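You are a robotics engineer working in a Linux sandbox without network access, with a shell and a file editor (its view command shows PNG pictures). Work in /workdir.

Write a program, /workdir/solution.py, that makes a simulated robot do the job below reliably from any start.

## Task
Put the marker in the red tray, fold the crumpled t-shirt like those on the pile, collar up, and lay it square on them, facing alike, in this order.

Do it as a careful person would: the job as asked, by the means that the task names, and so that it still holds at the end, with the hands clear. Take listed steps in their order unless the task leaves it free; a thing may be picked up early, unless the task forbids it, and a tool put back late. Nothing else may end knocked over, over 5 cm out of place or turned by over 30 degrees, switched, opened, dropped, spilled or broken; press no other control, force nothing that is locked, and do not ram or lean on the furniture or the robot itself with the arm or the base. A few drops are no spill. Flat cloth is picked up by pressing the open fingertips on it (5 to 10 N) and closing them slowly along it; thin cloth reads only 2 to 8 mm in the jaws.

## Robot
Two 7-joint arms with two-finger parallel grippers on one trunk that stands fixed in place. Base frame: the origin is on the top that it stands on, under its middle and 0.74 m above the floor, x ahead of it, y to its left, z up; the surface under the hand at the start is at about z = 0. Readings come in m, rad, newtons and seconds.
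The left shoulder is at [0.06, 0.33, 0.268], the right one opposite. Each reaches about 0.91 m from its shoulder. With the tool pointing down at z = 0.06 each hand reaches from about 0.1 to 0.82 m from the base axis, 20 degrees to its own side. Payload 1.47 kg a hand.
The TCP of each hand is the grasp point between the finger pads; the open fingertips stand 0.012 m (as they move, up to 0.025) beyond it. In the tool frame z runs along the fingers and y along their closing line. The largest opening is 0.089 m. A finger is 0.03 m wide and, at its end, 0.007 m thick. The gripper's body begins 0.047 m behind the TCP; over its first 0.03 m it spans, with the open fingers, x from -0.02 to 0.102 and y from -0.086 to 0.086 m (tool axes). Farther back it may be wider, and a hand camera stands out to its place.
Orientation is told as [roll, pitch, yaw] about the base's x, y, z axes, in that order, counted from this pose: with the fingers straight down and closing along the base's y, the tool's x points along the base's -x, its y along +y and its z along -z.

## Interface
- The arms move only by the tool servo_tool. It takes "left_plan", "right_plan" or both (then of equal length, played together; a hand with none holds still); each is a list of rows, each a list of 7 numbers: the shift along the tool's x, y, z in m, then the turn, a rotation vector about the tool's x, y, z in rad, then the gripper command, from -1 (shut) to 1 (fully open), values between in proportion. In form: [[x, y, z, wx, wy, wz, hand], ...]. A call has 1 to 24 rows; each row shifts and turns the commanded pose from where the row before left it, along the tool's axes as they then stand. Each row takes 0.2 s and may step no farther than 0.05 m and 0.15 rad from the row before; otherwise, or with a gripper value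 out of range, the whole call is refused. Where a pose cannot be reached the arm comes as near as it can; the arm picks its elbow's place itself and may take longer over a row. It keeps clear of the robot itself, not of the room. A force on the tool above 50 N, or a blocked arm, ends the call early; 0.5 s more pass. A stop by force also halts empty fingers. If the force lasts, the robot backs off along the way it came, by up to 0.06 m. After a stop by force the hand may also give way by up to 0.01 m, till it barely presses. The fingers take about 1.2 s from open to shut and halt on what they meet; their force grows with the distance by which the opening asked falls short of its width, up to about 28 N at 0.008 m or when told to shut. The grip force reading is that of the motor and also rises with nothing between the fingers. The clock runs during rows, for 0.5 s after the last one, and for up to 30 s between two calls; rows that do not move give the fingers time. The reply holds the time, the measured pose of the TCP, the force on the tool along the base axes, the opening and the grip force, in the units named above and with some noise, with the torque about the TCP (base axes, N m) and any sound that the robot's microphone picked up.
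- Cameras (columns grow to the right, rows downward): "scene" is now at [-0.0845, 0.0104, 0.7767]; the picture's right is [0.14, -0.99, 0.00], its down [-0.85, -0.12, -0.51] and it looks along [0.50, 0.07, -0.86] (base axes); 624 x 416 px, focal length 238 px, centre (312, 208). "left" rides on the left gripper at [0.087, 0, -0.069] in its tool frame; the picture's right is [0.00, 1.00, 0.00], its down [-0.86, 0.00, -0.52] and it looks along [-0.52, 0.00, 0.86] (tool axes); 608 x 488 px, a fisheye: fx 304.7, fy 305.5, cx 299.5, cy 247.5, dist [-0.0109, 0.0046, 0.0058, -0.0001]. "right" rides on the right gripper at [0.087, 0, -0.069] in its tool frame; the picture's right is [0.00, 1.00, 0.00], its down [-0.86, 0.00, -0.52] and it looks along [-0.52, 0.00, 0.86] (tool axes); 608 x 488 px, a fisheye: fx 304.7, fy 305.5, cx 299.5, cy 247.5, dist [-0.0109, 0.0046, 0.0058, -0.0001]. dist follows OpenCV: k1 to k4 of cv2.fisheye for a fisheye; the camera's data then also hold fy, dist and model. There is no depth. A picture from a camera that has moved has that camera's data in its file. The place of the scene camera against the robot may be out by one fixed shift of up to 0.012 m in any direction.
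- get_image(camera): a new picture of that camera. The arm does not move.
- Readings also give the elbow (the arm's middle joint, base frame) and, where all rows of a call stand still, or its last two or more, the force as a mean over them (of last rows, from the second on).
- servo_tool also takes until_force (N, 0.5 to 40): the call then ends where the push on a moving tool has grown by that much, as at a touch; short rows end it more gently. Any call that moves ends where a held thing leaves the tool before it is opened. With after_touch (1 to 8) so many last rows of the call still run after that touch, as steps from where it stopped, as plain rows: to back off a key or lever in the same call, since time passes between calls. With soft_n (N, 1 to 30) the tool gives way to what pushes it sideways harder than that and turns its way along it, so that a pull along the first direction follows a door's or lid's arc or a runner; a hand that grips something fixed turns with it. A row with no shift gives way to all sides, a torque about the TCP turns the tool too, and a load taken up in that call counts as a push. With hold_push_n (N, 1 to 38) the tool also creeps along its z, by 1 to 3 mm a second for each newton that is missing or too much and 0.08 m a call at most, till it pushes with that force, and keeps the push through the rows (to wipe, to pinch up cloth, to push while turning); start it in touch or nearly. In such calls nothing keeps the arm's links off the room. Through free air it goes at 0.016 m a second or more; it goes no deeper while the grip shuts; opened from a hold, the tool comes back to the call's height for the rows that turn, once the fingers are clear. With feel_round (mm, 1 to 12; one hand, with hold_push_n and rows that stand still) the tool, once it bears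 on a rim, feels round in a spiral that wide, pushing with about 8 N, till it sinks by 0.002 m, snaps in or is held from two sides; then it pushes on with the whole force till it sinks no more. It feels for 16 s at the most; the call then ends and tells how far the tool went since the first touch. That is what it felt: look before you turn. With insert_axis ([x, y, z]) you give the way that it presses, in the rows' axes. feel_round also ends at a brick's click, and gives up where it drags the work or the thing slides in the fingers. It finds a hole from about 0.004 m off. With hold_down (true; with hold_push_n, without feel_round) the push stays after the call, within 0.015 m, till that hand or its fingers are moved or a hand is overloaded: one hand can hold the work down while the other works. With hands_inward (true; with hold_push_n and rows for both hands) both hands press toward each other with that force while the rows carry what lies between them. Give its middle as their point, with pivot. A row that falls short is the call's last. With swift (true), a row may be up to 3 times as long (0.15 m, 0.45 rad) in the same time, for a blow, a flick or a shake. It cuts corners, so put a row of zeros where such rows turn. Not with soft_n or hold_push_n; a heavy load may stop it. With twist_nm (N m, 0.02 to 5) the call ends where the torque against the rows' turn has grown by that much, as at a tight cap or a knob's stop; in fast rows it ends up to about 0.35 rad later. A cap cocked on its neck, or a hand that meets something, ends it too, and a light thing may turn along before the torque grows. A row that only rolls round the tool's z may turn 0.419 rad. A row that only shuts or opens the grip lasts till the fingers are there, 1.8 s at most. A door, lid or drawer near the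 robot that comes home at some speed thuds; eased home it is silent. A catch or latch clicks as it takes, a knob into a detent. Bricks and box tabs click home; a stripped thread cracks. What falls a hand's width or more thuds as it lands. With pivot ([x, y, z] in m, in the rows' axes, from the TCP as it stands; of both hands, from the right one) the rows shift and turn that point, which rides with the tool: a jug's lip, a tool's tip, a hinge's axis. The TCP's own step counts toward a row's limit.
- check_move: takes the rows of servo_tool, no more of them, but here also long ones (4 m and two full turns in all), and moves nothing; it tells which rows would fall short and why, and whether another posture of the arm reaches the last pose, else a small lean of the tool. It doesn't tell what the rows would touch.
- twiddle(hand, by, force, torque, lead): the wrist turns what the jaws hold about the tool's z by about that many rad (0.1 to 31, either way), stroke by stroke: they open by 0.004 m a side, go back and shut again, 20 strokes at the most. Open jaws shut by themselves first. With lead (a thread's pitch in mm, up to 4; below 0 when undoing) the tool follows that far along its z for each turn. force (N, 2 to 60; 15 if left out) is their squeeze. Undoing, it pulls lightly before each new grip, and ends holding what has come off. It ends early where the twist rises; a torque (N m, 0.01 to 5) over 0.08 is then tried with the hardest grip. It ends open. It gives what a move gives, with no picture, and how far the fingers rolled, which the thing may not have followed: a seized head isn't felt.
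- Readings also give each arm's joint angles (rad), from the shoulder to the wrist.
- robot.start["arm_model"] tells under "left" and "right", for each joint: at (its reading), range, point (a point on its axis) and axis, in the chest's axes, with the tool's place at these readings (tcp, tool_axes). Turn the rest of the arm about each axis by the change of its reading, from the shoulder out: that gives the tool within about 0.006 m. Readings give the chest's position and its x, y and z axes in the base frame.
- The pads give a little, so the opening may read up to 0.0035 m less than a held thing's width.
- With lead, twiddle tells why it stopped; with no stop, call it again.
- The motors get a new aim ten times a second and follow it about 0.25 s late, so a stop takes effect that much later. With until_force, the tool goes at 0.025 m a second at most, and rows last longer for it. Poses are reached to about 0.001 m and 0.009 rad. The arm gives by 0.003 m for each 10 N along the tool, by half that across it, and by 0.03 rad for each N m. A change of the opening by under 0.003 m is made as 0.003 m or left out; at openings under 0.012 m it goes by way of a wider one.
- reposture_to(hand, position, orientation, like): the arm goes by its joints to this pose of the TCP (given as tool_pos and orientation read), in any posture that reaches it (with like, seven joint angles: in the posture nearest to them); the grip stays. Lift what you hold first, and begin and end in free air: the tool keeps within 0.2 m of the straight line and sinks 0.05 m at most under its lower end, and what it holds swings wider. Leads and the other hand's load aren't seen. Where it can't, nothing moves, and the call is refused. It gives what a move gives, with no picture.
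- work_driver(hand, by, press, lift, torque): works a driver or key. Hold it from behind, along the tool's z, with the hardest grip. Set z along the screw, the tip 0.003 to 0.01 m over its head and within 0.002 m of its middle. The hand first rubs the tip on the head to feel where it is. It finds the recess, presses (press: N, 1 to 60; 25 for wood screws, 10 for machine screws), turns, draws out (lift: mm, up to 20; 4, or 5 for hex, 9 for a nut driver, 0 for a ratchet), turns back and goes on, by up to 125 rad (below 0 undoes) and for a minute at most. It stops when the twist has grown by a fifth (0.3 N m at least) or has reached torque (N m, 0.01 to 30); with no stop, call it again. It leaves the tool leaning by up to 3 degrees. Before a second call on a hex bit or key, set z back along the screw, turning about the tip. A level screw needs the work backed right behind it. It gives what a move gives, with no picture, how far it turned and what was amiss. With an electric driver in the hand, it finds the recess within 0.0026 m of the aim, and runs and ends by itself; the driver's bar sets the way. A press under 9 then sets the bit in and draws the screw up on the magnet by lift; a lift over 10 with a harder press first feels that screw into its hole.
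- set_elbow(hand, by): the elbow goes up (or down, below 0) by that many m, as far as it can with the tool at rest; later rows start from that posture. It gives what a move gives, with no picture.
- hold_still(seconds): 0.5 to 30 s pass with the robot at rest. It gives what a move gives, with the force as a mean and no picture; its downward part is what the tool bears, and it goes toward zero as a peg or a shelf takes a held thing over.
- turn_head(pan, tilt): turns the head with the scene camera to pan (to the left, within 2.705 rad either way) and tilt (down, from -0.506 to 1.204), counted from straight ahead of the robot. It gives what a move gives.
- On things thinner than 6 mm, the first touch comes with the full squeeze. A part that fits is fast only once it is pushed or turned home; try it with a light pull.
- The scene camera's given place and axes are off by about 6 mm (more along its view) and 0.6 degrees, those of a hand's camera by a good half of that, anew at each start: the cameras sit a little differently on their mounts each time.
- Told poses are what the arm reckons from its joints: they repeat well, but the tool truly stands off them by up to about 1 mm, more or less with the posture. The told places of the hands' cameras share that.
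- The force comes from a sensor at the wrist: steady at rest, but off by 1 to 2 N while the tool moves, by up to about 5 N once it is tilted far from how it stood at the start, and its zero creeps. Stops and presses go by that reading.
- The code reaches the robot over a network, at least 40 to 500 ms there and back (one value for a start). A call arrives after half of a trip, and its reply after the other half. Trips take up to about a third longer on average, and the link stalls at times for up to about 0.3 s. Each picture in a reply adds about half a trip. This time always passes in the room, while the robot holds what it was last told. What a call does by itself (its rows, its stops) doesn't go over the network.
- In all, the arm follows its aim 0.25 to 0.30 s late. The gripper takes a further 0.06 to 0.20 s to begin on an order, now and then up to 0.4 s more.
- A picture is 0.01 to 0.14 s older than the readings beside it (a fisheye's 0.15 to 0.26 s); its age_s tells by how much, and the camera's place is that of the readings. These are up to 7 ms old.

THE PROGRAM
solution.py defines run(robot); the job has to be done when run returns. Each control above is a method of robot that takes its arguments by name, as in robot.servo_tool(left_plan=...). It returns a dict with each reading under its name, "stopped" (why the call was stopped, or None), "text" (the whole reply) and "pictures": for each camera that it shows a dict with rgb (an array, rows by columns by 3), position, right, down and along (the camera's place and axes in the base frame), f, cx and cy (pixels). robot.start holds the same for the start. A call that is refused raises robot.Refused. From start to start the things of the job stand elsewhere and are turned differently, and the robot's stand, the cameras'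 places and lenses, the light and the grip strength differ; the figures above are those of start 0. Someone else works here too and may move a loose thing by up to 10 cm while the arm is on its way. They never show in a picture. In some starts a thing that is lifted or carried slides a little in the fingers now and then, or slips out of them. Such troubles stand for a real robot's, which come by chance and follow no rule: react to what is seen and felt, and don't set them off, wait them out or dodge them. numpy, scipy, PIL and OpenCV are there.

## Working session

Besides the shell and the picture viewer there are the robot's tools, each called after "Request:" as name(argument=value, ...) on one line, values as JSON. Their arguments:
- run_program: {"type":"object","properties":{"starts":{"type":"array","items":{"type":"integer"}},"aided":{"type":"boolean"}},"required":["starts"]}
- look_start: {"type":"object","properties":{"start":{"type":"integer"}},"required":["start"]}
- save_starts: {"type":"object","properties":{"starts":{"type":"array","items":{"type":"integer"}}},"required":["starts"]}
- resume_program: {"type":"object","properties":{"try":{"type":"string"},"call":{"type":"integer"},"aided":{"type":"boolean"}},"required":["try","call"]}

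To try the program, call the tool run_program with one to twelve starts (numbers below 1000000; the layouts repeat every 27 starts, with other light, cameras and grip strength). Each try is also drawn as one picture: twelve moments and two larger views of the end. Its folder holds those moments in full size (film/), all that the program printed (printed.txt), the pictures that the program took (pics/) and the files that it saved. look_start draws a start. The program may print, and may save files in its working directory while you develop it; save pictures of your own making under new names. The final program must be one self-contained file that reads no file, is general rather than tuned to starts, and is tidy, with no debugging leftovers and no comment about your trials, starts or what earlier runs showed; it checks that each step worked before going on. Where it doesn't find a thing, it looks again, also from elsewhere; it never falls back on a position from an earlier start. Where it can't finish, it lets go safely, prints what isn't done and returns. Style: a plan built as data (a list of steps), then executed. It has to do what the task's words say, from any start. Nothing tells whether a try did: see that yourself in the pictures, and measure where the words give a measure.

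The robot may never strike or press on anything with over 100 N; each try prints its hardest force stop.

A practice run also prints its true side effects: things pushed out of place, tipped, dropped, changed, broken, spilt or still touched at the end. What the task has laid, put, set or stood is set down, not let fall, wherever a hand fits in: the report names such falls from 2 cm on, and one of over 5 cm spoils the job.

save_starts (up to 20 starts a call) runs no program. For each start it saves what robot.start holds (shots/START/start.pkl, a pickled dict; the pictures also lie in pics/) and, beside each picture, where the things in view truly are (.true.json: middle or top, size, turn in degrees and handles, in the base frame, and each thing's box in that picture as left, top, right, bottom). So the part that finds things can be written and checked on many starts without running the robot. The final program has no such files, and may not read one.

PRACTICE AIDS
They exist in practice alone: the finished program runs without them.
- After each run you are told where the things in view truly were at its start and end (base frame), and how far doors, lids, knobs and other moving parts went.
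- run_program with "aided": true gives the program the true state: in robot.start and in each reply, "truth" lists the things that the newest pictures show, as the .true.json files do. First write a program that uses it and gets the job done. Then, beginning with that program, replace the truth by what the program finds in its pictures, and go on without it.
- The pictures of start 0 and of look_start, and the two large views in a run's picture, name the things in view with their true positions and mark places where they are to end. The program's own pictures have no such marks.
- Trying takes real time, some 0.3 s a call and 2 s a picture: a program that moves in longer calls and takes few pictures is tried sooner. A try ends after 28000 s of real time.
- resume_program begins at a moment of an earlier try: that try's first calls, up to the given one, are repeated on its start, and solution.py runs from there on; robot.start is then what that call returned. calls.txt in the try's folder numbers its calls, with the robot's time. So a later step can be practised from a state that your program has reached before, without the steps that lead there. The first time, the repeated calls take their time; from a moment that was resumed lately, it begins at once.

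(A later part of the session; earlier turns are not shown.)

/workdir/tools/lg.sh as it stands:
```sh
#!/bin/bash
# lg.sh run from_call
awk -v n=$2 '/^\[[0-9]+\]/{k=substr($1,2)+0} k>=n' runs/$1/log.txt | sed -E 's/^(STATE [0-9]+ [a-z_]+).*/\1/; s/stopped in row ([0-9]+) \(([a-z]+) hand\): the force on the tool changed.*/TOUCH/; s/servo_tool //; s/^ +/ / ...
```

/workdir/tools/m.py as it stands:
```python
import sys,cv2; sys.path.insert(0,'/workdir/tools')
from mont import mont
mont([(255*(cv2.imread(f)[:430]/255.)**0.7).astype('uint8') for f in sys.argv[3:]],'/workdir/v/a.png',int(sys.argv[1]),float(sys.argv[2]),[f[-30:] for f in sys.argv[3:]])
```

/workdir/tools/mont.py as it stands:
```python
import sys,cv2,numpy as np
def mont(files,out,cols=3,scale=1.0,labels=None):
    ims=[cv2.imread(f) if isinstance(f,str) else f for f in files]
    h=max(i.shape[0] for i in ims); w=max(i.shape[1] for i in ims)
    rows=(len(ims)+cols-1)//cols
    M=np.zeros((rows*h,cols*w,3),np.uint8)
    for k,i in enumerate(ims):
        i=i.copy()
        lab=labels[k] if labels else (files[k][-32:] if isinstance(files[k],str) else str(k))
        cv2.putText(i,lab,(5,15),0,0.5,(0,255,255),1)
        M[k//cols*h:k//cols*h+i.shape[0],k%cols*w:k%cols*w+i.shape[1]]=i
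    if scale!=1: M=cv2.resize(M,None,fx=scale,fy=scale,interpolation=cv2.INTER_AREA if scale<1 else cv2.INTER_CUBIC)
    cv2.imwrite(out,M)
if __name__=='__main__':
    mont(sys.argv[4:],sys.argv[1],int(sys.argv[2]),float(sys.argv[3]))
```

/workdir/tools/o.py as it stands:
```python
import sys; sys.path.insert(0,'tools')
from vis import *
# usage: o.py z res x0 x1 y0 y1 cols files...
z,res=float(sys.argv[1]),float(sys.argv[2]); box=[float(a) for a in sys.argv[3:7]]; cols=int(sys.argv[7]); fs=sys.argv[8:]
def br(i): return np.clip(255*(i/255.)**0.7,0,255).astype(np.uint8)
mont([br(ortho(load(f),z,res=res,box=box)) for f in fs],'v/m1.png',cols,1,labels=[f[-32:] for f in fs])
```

```bash
cd /workdir; tools/lg.sh 026_start42 100; ls runs/026_start42/*.png | tr '\n' ' '; python3 tools/m.py 3 0.9 runs/026_start42/c1*_{left,right,scene}.png
```

```text
[102] pic c102_left 0.204
 TRUTH {'corners': [[0.519,-0.064,0.018],[0.447,0.249,0.015],[0.207,0.197,0.053],[0.242,-0.113,0.029]],'top_z': 0.058,'own_corners': [[0.273,0.186,0.007],[0.36,0.194,0.01],[0.447,0.135,0.021
[103] pic c103_right 0.256
PRINT edges -0.09822572494979284 {'left': np.float64(0.14),'right': np.float64(0.139)}
[104] rows=16 t=207.6 real=12 
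 l [0.4539,0.1932,0.0586] [14.0,0.0,101.0] F [0.5,-0.7,-1.2] w 0.0497 E 0.1749
 r [0.2003,0.1431,0.0581] [14.0,-0.0,-79.0] F [-0.1,0.6,0.2] w 0.0497 E 0.1322
[105] rows=3 t=209.9 real=23 TOUCH
 l [0.4537,0.1925,0.0291] [14.0,0.0,101.0] F [1.0,-0.6,-0.1] w 0.0497 E 0.192
[106] rows=2 t=212.1 real=41 TOUCH
 r [0.2006,0.1437,0.0294] [14.0,-0.0,-79.0] F [-0.3,0.2,1.6] w 0.0497 E 0.1411
[107] rows=5 t=213.8 real=59 
 l [0.4483,0.1918,0.0281] [23.0,0.0,101.0] F [1.5,-1.7,1.8] w 0.0156 E 0.215
 r [0.2077,0.1446,0.03] [23.0,0.0,-79.0] F [0.0,0.3,5.3] w 0.0179 E 0.1262
[108] rows=1 t=215.7 real=82 
 l [0.4471,0.1915,0.0287] [24.0,0.0,101.0] F [-0.1,-2.5,5.7] w 0.0073 E 0.2148
 r [0.2077,0.1451,0.0312] [23.0,0.0,-79.0] F [0.0,0.1,6.8] w 0.0068 E 0.1262
[109] pic c109_left 0.185
 TRUTH {'corners': [[0.518,-0.064,0.018],[0.442,0.247,0.032],[0.203,0.204,0.033],[0.241,-0.112,0.03]],'top_z': 0.05,'own_corners': [[0.271,0.186,0.007],[0.362,0.195,0.01],[0.448,0.137,0.019]
[110] pic c110_right 0.227
[111] rows=3 t=218.0 real=111 
 l [0.4507,0.1776,0.1025] [20.0,-10.0,100.0] F [0.0,-1.6,-2.5] w 0.0065 E 0.1829
 r [0.2102,0.1292,0.1033] [20.0,10.0,-77.0] F [1.2,0.5,-0.2] w 0.0052 E 0.096
[112] pic c112_scene 0.045
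 TRUTH {'corners': [[0.516,-0.06,0.017],[0.443,0.233,0.116],[0.203,0.187,0.114],[0.24,-0.106,0.028]],'top_z': 0.121,'own_corners': [[0.273,0.178,0.065],[0.367,0.192,0.069],[0.445,0.126,0.063
[113] pic c113_left 0.183
[114] pic c114_right 0.249
[115] rows=11 t=221.5 real=156 
 l [0.4742,0.0203,0.378] [9.0,-8.0,116.0] F [-0.7,-1.2,-1.9] w 0.0065 E 0.189
 r [0.2699,-0.0813,0.3798] [-10.0,8.0,-64.0] F [1.1,1.1,-0.2] w 0.0052 E 0.029
[116] pic c116_scene 0.035
 TRUTH {'corners': [[0.519,-0.022,0.142],[0.45,0.072,0.39],[0.246,-0.03,0.374],[0.271,-0.164,0.154]],'top_z': 0.394,'own_corners': [[0.31,-0.023,0.333],[0.395,0.015,0.339],[0.485,-0.015,0.32
STATE 116 lay_packet
[117] rows=20 t=227.2 real=225 
 l [0.592,0.5402,0.3637] [10.0,2.0,-180.0] F [0.3,-0.7,-0.7] w 0.0065 E 0.23
 r [0.5857,0.2887,0.3552] [48.0,-15.0,-7.0] F [1.4,1.6,0.2] w 0.0047 E 0.219
[118] pic c118_scene 0.042
 TRUTH {'corners': [[0.662,0.274,0.141],[0.654,0.56,0.131],[0.535,0.541,0.367],[0.53,0.297,0.336]],'top_z': 0.374,'own_corners': [[0.57,0.378,0.302],[0.567,0.469,0.31],[0.631,0.535,0.311],[0
[119] rows=13 t=230.8 real=270 
 l [0.436,0.541,0.2111] [15.0,-15.0,178.0] F [0.5,-1.2,-1.2] w 0.0065 E 0.1639
 r [0.4341,0.2965,0.21] [23.0,10.0,2.0] F [0.6,1.4,0.2] w 0.0047 E 0.2082
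[120] pic c120_scene 0.025
 TRUTH {'corners': [[0.597,0.276,0.045],[0.594,0.559,0.033],[0.383,0.545,0.229],[0.375,0.295,0.216]],'top_z': 0.233,'own_corners': [[0.393,0.376,0.163],[0.398,0.467,0.17],[0.471,0.533,0.151]
[121] rows=11 t=234.1 real=316 
 l [0.2922,0.5448,0.0782] [23.0,0.0,-180.0] F [0.8,-0.4,0.8] w 0.006 E 0.0891
 r [0.293,0.2964,0.0783] [23.0,-0.0,-0.0] F [1.4,0.9,1.4] w 0.0047 E 0.1309
[122] pic c122_scene 0.027
 TRUTH {'corners': [[0.554,0.275,0.067],[0.567,0.56,0.045],[0.236,0.546,0.081],[0.233,0.298,0.075]],'top_z': 0.089,'own_corners': [[0.273,0.374,0.046],[0.277,0.464,0.05],[0.357,0.536,0.06],[
[123] rows=1 t=236.0 real=339 
 l [0.2925,0.5448,0.0784] [23.0,0.0,-180.0] F [0.0,0.0,0.1] w 0.0504 E 0.0891
 r [0.2926,0.2961,0.0779] [23.0,-0.0,-0.0] F [0.5,0.7,0.5] w 0.0497 E 0.131
[124] rows=15 t=240.4 real=352 
 l [0.3579,0.5155,0.3196] [6.0,1.0,-180.0] F [-0.2,0.2,-0.2] w 0.0504 E -0.022
 r [0.3499,0.1652,0.3198] [3.0,5.0,-67.0] F [-0.2,0.4,0.2] w 0.0497 E 0.1039
[125] rows=15 t=244.1 real=355 
 l [0.3988,0.439,0.4437] [0.0,2.0,-180.0] F [0.1,0.5,-0.6] w 0.0504 E 0.0
 r [0.3782,-0.03,0.4445] [0.0,3.0,180.0] F [-0.3,0.5,0.4] w 0.0497 E 0.0899
STATE 125 check_stack
[126] rows=1 t=245.5 real=356 
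 l [0.4089,0.4205,0.4446] [-0.0,4.0,-180.0] F [0.1,0.5,-0.6] w 0.0889 E -0.0031
[127] pic c127_left 0.207
 TRUTH {'corners': [[0.555,0.275,0.067],[0.568,0.56,0.044],[0.236,0.56,0.061],[0.234,0.292,0.058]],'top_z': 0.082,'own_corners': [[0.273,0.375,0.046],[0.276,0.463,0.05],[0.357,0.538,0.057],[
PRINT pile [0.395 0.418] 0.0 0.3460000000000003 0.3040000000000002
PRINT laid [-0.0033  0.001 ] -0.3549130785220882 stack [ 0.004 -0.003] 0.0 0.025999999999999968
PRINT Done: the marker is in the tray,and the shirt lies folded on the pile.
runs/026_start42/c102_left.png runs/026_start42/c103_right.png runs/026_start42/c109_left.png runs/026_start42/c110_right.png runs/026_start42/c112_scene.png runs/026_start42/c113_left.png runs/026_start42/c114_right.png runs/026_start42/c116_scene.png runs/026_start42/c118_scene.png runs/026_start42/c120_scene.png runs/026_start42/c122_scene.png runs/026_start42/c127_left.png runs/026_start42/film.png 
```

View /workdir/v/a.png

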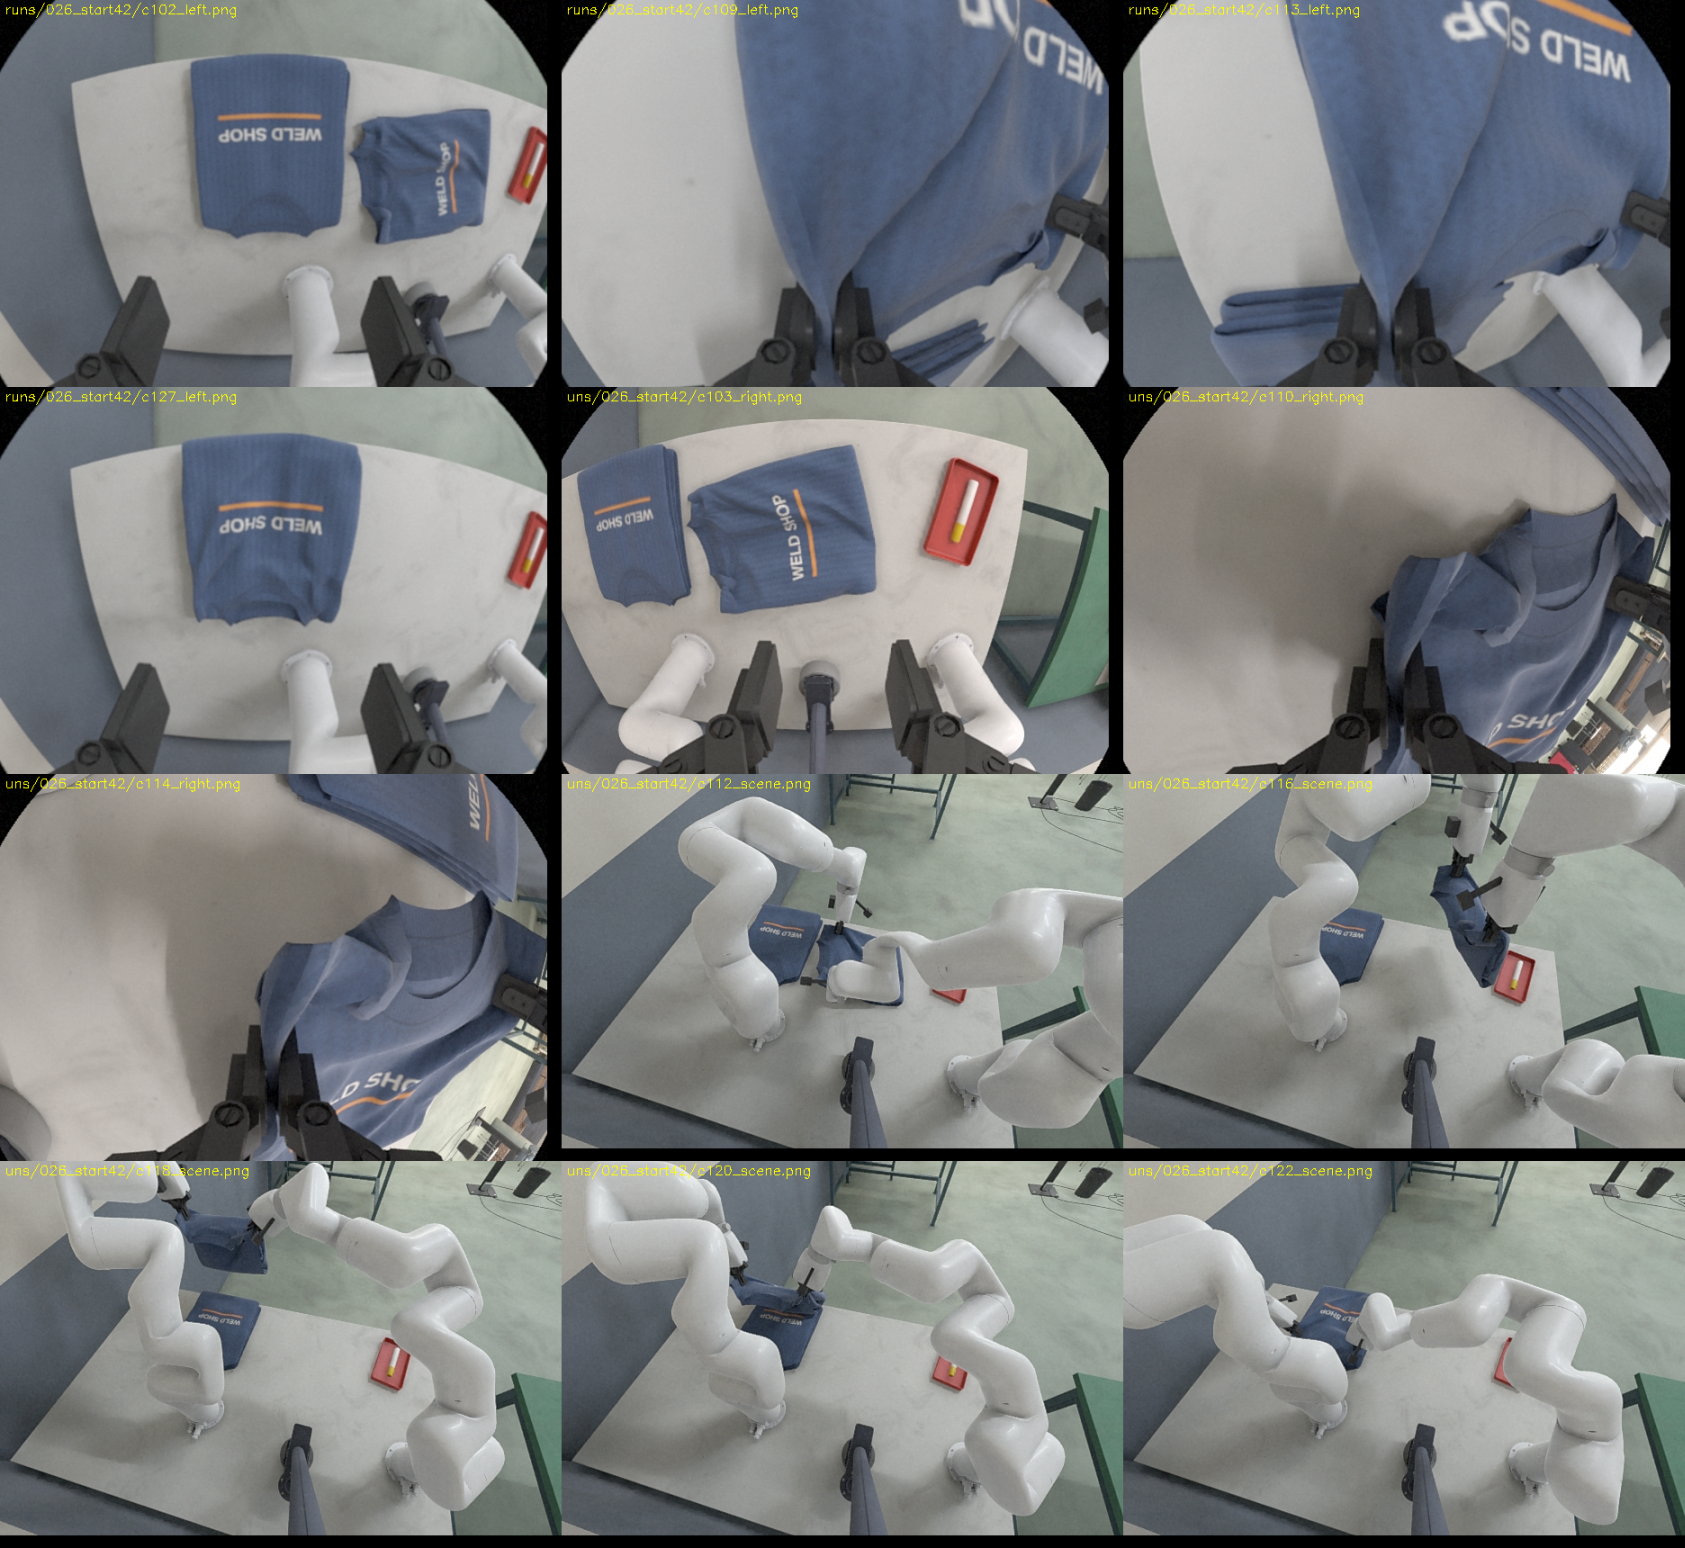

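```bash
cd /workdir; python3 tools/o.py 0.055 0.0007 0.15 0.65 0.2 0.65 2 runs/026_start42/c102_left.png runs/026_start42/c127_left.png; ls runs/026_start42/film
```

```text
00_0s.png
01_18s.png
02_34s.png
03_52s.png
04_76s.png
05_97s.png
06_118s.png
07_145s.png
08_174s.png
09_210s.png
10_227s.png
11_246s.png
```

View /workdir/v/m1.png

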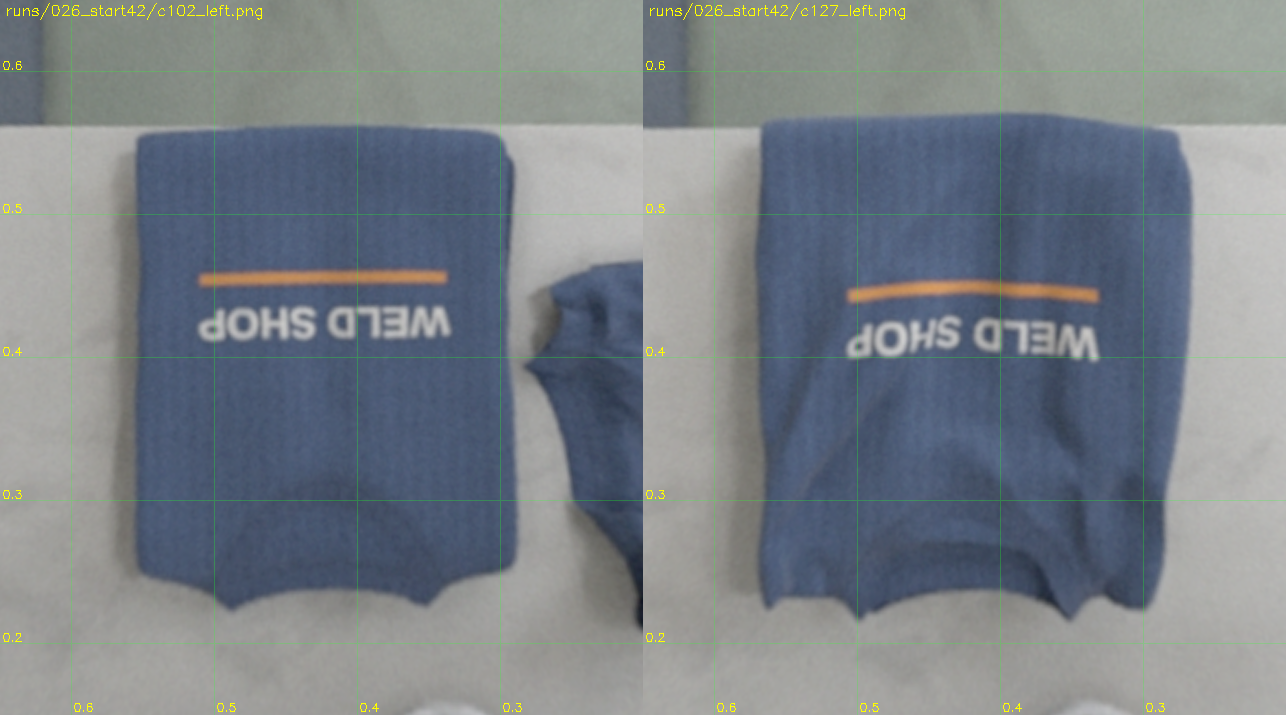

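View /workdir/runs/026_start42/film.png

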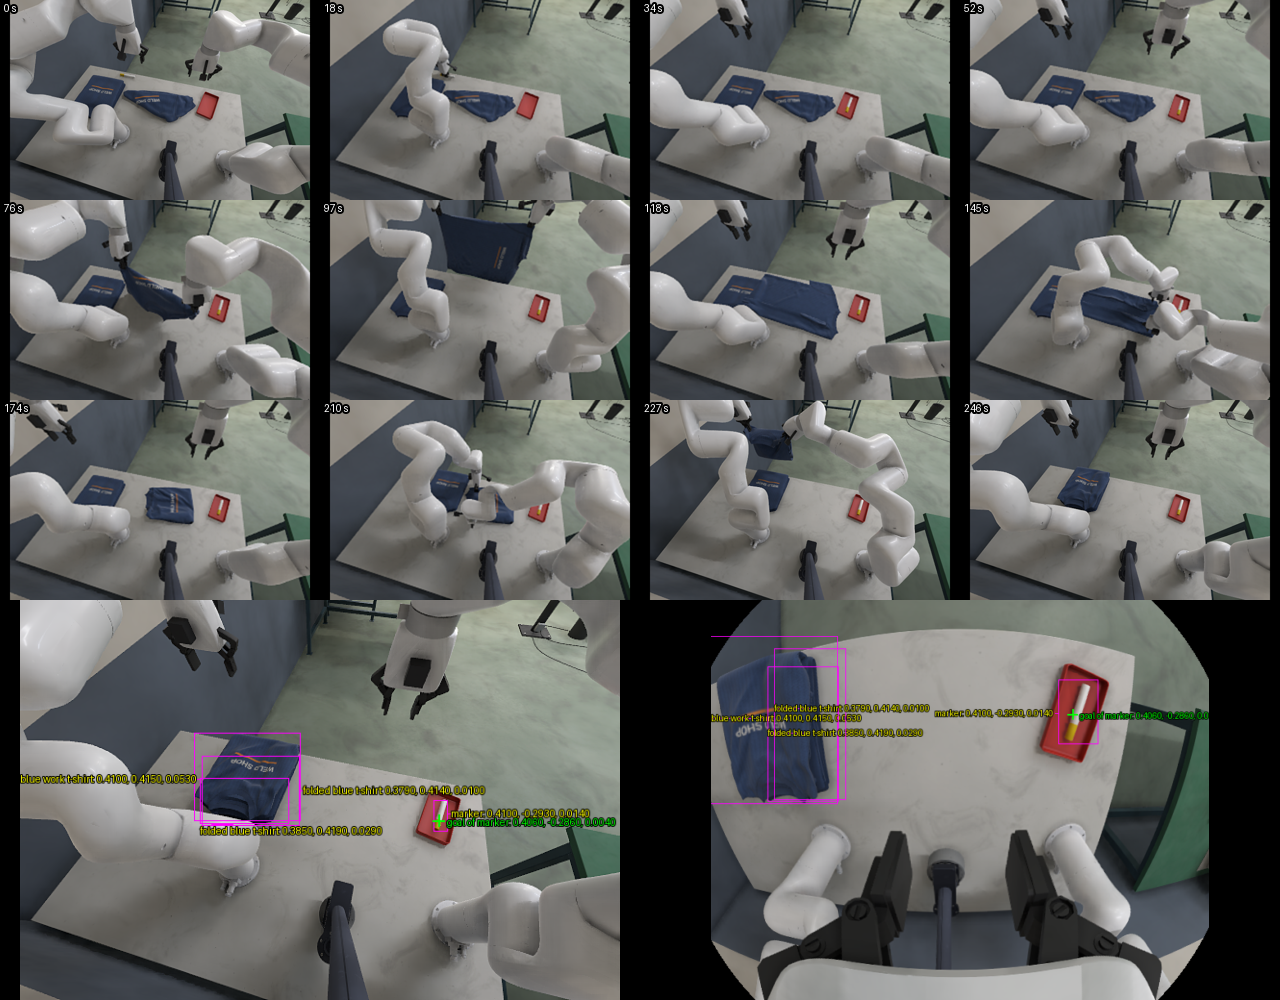

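```bash
cd /workdir; tools/lg.sh 025_start31 61 | awk '/STATE 97/{exit} {print}' | grep -v TRUTH; ls runs/025_start31/c0[5-9]*.png | tr '\n' ' '
```

```text
[61] rows=1 t=127.7 real=760 
 l [0.2153,0.5132,0.0763] [-6.0,-7.0,-90.0] F [0.5,0.5,0.3] w 0.05 E -0.0429
 r [0.1897,-0.0454,0.0514] [0.0,0.0,-90.0] F [-0.2,0.6,-0.4] w 0.0504 E 0.0411
[62] rows=20 t=132.5 real=776 
 l [0.4005,0.4405,0.4442] [-0.0,2.0,-180.0] F [0.3,0.2,0.4] w 0.05 E -0.004
 r [0.3789,-0.0317,0.4456] [-0.0,3.0,180.0] F [-0.4,0.5,-0.3] w 0.0504 E 0.068
STATE 62 look_at_far_side
[63] pic c063_left 0.189
[64] pic c064_right 0.192
PRINT far side [ 0.2419 -0.1438] 86.24393129809654 1.0 [0.1453 0.1087]
STATE 64 haul_in
PRINT short {'left': np.float64(0.07365516890137488),'right': np.float64(0.14448674857283797)}
[65] rows=11 t=136.6 real=783 
 l [0.4501,0.4845,0.0443] [-0.0,-0.0,176.0] F [0.2,0.2,0.5] w 0.0404 E 0.1731
 r [0.4493,-0.0799,0.0454] [0.0,-0.0,176.0] F [-0.2,0.5,-0.2] w 0.0392 E 0.185
[66] rows=2 t=138.5 real=791 TOUCH
 l [0.451,0.4844,0.0266] [-0.0,0.0,176.0] F [0.7,0.3,2.1] w 0.0404 E 0.1881
[67] rows=2 t=140.4 real=804 TOUCH
 r [0.4493,-0.0803,0.0269] [-0.0,-0.0,176.0] F [0.0,0.4,1.4] w 0.0392 E 0.1971
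[68] rows=2 t=142.9 real=824 
 l [0.4519,0.4843,0.0273] [-0.0,-0.0,176.0] F [1.0,-0.2,4.7] w 0.0036 E 0.1881
 r [0.4495,-0.0794,0.027] [-0.0,0.0,176.0] F [-0.7,1.2,3.8] w 0.004 E 0.1971
[69] rows=10 t=145.7 real=851 
 l [0.4,0.488,0.0558] [0.0,0.0,176.0] F [0.6,-0.1,0.5] w 0.0036 E 0.1169
 r [0.3219,-0.0716,0.0502] [0.0,0.0,176.0] F [0.0,1.1,-0.2] w 0.004 E 0.1039
PRINT ease 0.5526270509570427
[70] rows=1 t=146.7 real=861 
 l [0.3995,0.4847,0.0558] [0.0,0.0,176.0] F [0.6,0.3,0.3] w 0.0036 E 0.1148
 r [0.3227,-0.0688,0.0503] [0.0,0.0,176.0] F [-0.6,0.7,-0.1] w 0.004 E 0.106
PRINT ease 0.11490639273041874
[71] rows=1 t=148.5 real=874 
 l [0.3997,0.485,0.0559] [0.0,0.0,176.0] F [0.5,0.3,0.3] w 0.0496 E 0.1148
 r [0.3228,-0.0688,0.0503] [0.0,0.0,176.0] F [-0.7,0.7,-0.1] w 0.05 E 0.106
[72] rows=11 t=151.6 real=884 
 l [0.3977,0.4401,0.4448] [0.0,2.0,-180.0] F [0.3,0.3,0.3] w 0.0496 E -0.0071
 r [0.3782,-0.029,0.4445] [-0.0,3.0,180.0] F [-0.4,0.4,-0.2] w 0.05 E 0.0689
[73] pic c073_left 0.193
[74] pic c074_right 0.195
PRINT seam [0.178 0.177 0.179 0.18  0.181   nan 0.174 0.175 0.179   nan]
PRINT hauled {'left': 0.05,'right': np.float64(0.1271773808622439)} {'left': array([0.4506,0.4844]),'right': array([ 0.4493,-0.0802])}
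STATE 74 fold_far_side
[75] rows=15 t=156.6 real=890 
 l [0.4411,0.4793,0.07] [0.0,0.0,-94.0] F [0.6,0.4,0.5] w 0.0404 E 0.134
 r [0.4413,-0.011,0.0699] [0.0,0.0,86.0] F [-0.7,0.4,-0.5] w 0.0412 E 0.189
[76] rows=3 t=159.5 real=905 TOUCH
 l [0.4418,0.4801,0.027] [0.0,0.0,-94.0] F [0.8,0.1,3.4] w 0.0396 E 0.1709
[77] rows=3 t=162.4 real=925 TOUCH
 r [0.4417,-0.0104,0.027] [0.0,0.0,86.0] F [-0.4,0.6,1.3] w 0.0392 E 0.2099
[78] rows=2 t=168.5 real=987 
 l [0.4425,0.4802,0.0276] [0.0,1.0,-94.0] F [-0.1,-0.2,4.6] w 0.0048 E 0.1709
 r [0.4411,-0.0105,0.0274] [-0.0,0.0,86.0] F [-0.9,0.8,3.7] w 0.0044 E 0.2101
[79] rows=20 t=173.3 real=1026 
 l [0.398,0.4832,0.0775] [-0.0,-0.0,-94.0] F [0.3,0.0,0.3] w 0.0044 E 0.0921
 r [0.2312,0.0028,0.0503] [0.0,0.0,86.0] F [-0.2,0.9,-0.4] w 0.0044 E 0.096
PRINT ease 0.3431291418643323
PRINT ease 0.3431291418643323
[80] rows=1 t=175.1 real=1039 
 l [0.3981,0.4831,0.0776] [-0.0,-0.0,-94.0] F [0.5,0.4,0.3] w 0.0496 E 0.0921
 r [0.2314,0.0027,0.0504] [0.0,0.0,86.0] F [-0.4,0.4,-0.4] w 0.05 E 0.096
[81] rows=20 t=180.7 real=1051 
 l [0.3992,0.4396,0.4449] [0.0,2.0,-180.0] F [0.7,0.3,0.2] w 0.0496 E -0.0041
 r [0.3783,-0.0301,0.444] [-0.0,3.0,180.0] F [-0.4,0.5,-0.7] w 0.05 E 0.072
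STATE 81 lift_shoulders
[82] pic c082_left 0.184
[83] pic c083_right 0.19
PRINT strip [ 0.2304 -0.143 ] 82.87190868666936 [0.2703 0.237 ] {'left': array([ 0.343 ,-0.1067]),'right': array([ 0.1299,-0.0831])}
[84] rows=17 t=186.8 real=1059 
 l [0.3425,-0.1062,0.0589] [-0.0,0.0,173.0] F [0.4,0.4,0.4] w 0.0408 E 0.1708
 r [0.13,-0.0837,0.0596] [0.0,-0.0,173.0] F [-0.4,0.3,-0.3] w 0.0408 E -0.0212
[85] rows=3 t=189.3 real=1071 TOUCH
 l [0.3438,-0.1062,0.0278] [-0.0,0.0,173.0] F [0.2,0.4,3.2] w 0.0396 E 0.182
[86] rows=3 t=191.7 real=1089 TOUCH
 r [0.1298,-0.0832,0.0286] [0.0,-0.0,173.0] F [-0.1,-0.3,2.4] w 0.0408 E 0.01
[87] rows=2 t=197.7 real=1156 
 l [0.3436,-0.1066,0.0289] [-0.0,0.0,173.0] F [-0.3,1.0,6.1] w 0.0068 E 0.1811
 r [0.1299,-0.0827,0.029] [-1.0,-0.0,173.0] F [-1.4,0.2,5.3] w 0.0028 E 0.009
[88] rows=14 t=202.8 real=1211 
 l [0.4424,-0.1385,0.4142] [9.0,6.0,-176.0] F [0.2,0.4,-0.4] w 0.0044 E 0.2089
 r [0.2321,-0.1528,0.4123] [14.0,-14.0,-179.0] F [-0.3,0.4,-0.7] w 0.0028 E -0.0101
STATE 88 fold_in_half
[89] pic c089_scene 0.097
[90] pic c090_left 0.172
[91] pic c091_right 0.195
PRINT hem [0.3065 0.199 ] 99.57555627194996 0.8875
[92] rows=18 t=208.9 real=1271 
 l [0.4154,0.2115,0.0598] [-0.0,0.0,-171.0] F [0.3,0.0,0.6] w 0.0044 E 0.1139
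 r [0.1999,0.1703,0.0591] [-0.0,0.0,-171.0] F [-0.5,0.1,0.2] w 0.0028 E 0.1519
[93] pic c093_scene 0.084
PRINT ease -0.38399016363182614
PRINT ease -0.38399016363182614
[94] rows=1 t=211.1 real=1296 
 l [0.4157,0.2114,0.0597] [-0.0,0.0,-171.0] F [0.6,0.6,0.4] w 0.05 E 0.115
 r [0.1997,0.17,0.0594] [0.0,0.0,-171.0] F [-0.6,0.5,0.0] w 0.0496 E 0.1519
[95] rows=16 t=215.1 real=1322 
 l [0.3985,0.44,0.4453] [-0.0,2.0,-180.0] F [0.5,0.3,-0.2] w 0.05 E 0.017
 r [0.3773,-0.0319,0.4438] [-0.0,3.0,-180.0] F [-0.3,0.7,-0.7] w 0.0496 E 0.0679
STATE 95 measure_packet
[96] pic c096_left 0.179
[97] pic c097_right 0.192
PRINT ends [0.186 0.197 0.206 0.199 0.195 0.191 0.189 0.187 0.186 0.186 0.185 0.187 0.189 0.19  0.194 0.203 0.2   0.193 0.189 0.187 0.183 0.181 0.178] [0.153 0.155 0.156 0.159 0.159 0.161 0.
PRINT packet [0.3132 0.0865] -80.99738242573353 0.3638 0.27749999999999997
PRINT print [0.3307 0.0265] -80.36820877745328 0.16846524028338608 [-0.0621 -0.0072]
runs/025_start31/c054_scene.png runs/025_start31/c058_right.png runs/025_start31/c060_right.png runs/025_start31/c063_left.png runs/025_start31/c064_right.png runs/025_start31/c073_left.png runs/025_start31/c074_right.png runs/025_start31/c082_left.png runs/025_start31/c083_right.png runs/025_start31/c089_scene.png runs/025_start31/c090_left.png runs/025_start31/c091_right.png runs/025_start31/c093_scene.png runs/025_start31/c096_left.png runs/025_start31/c097_right.png runs/025_start31/c099_left.png 
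```

```bash
cd /workdir; R=runs/025_start31; python3 tools/o.py 0.008 0.0012 0.0 0.56 -0.25 0.68 2 $R/c063_left.png $R/c064_right.png $R/c073_left.png $R/c074_right.png $R/c082_left.png $R/c083_right.png
```

```text
(no output)
```

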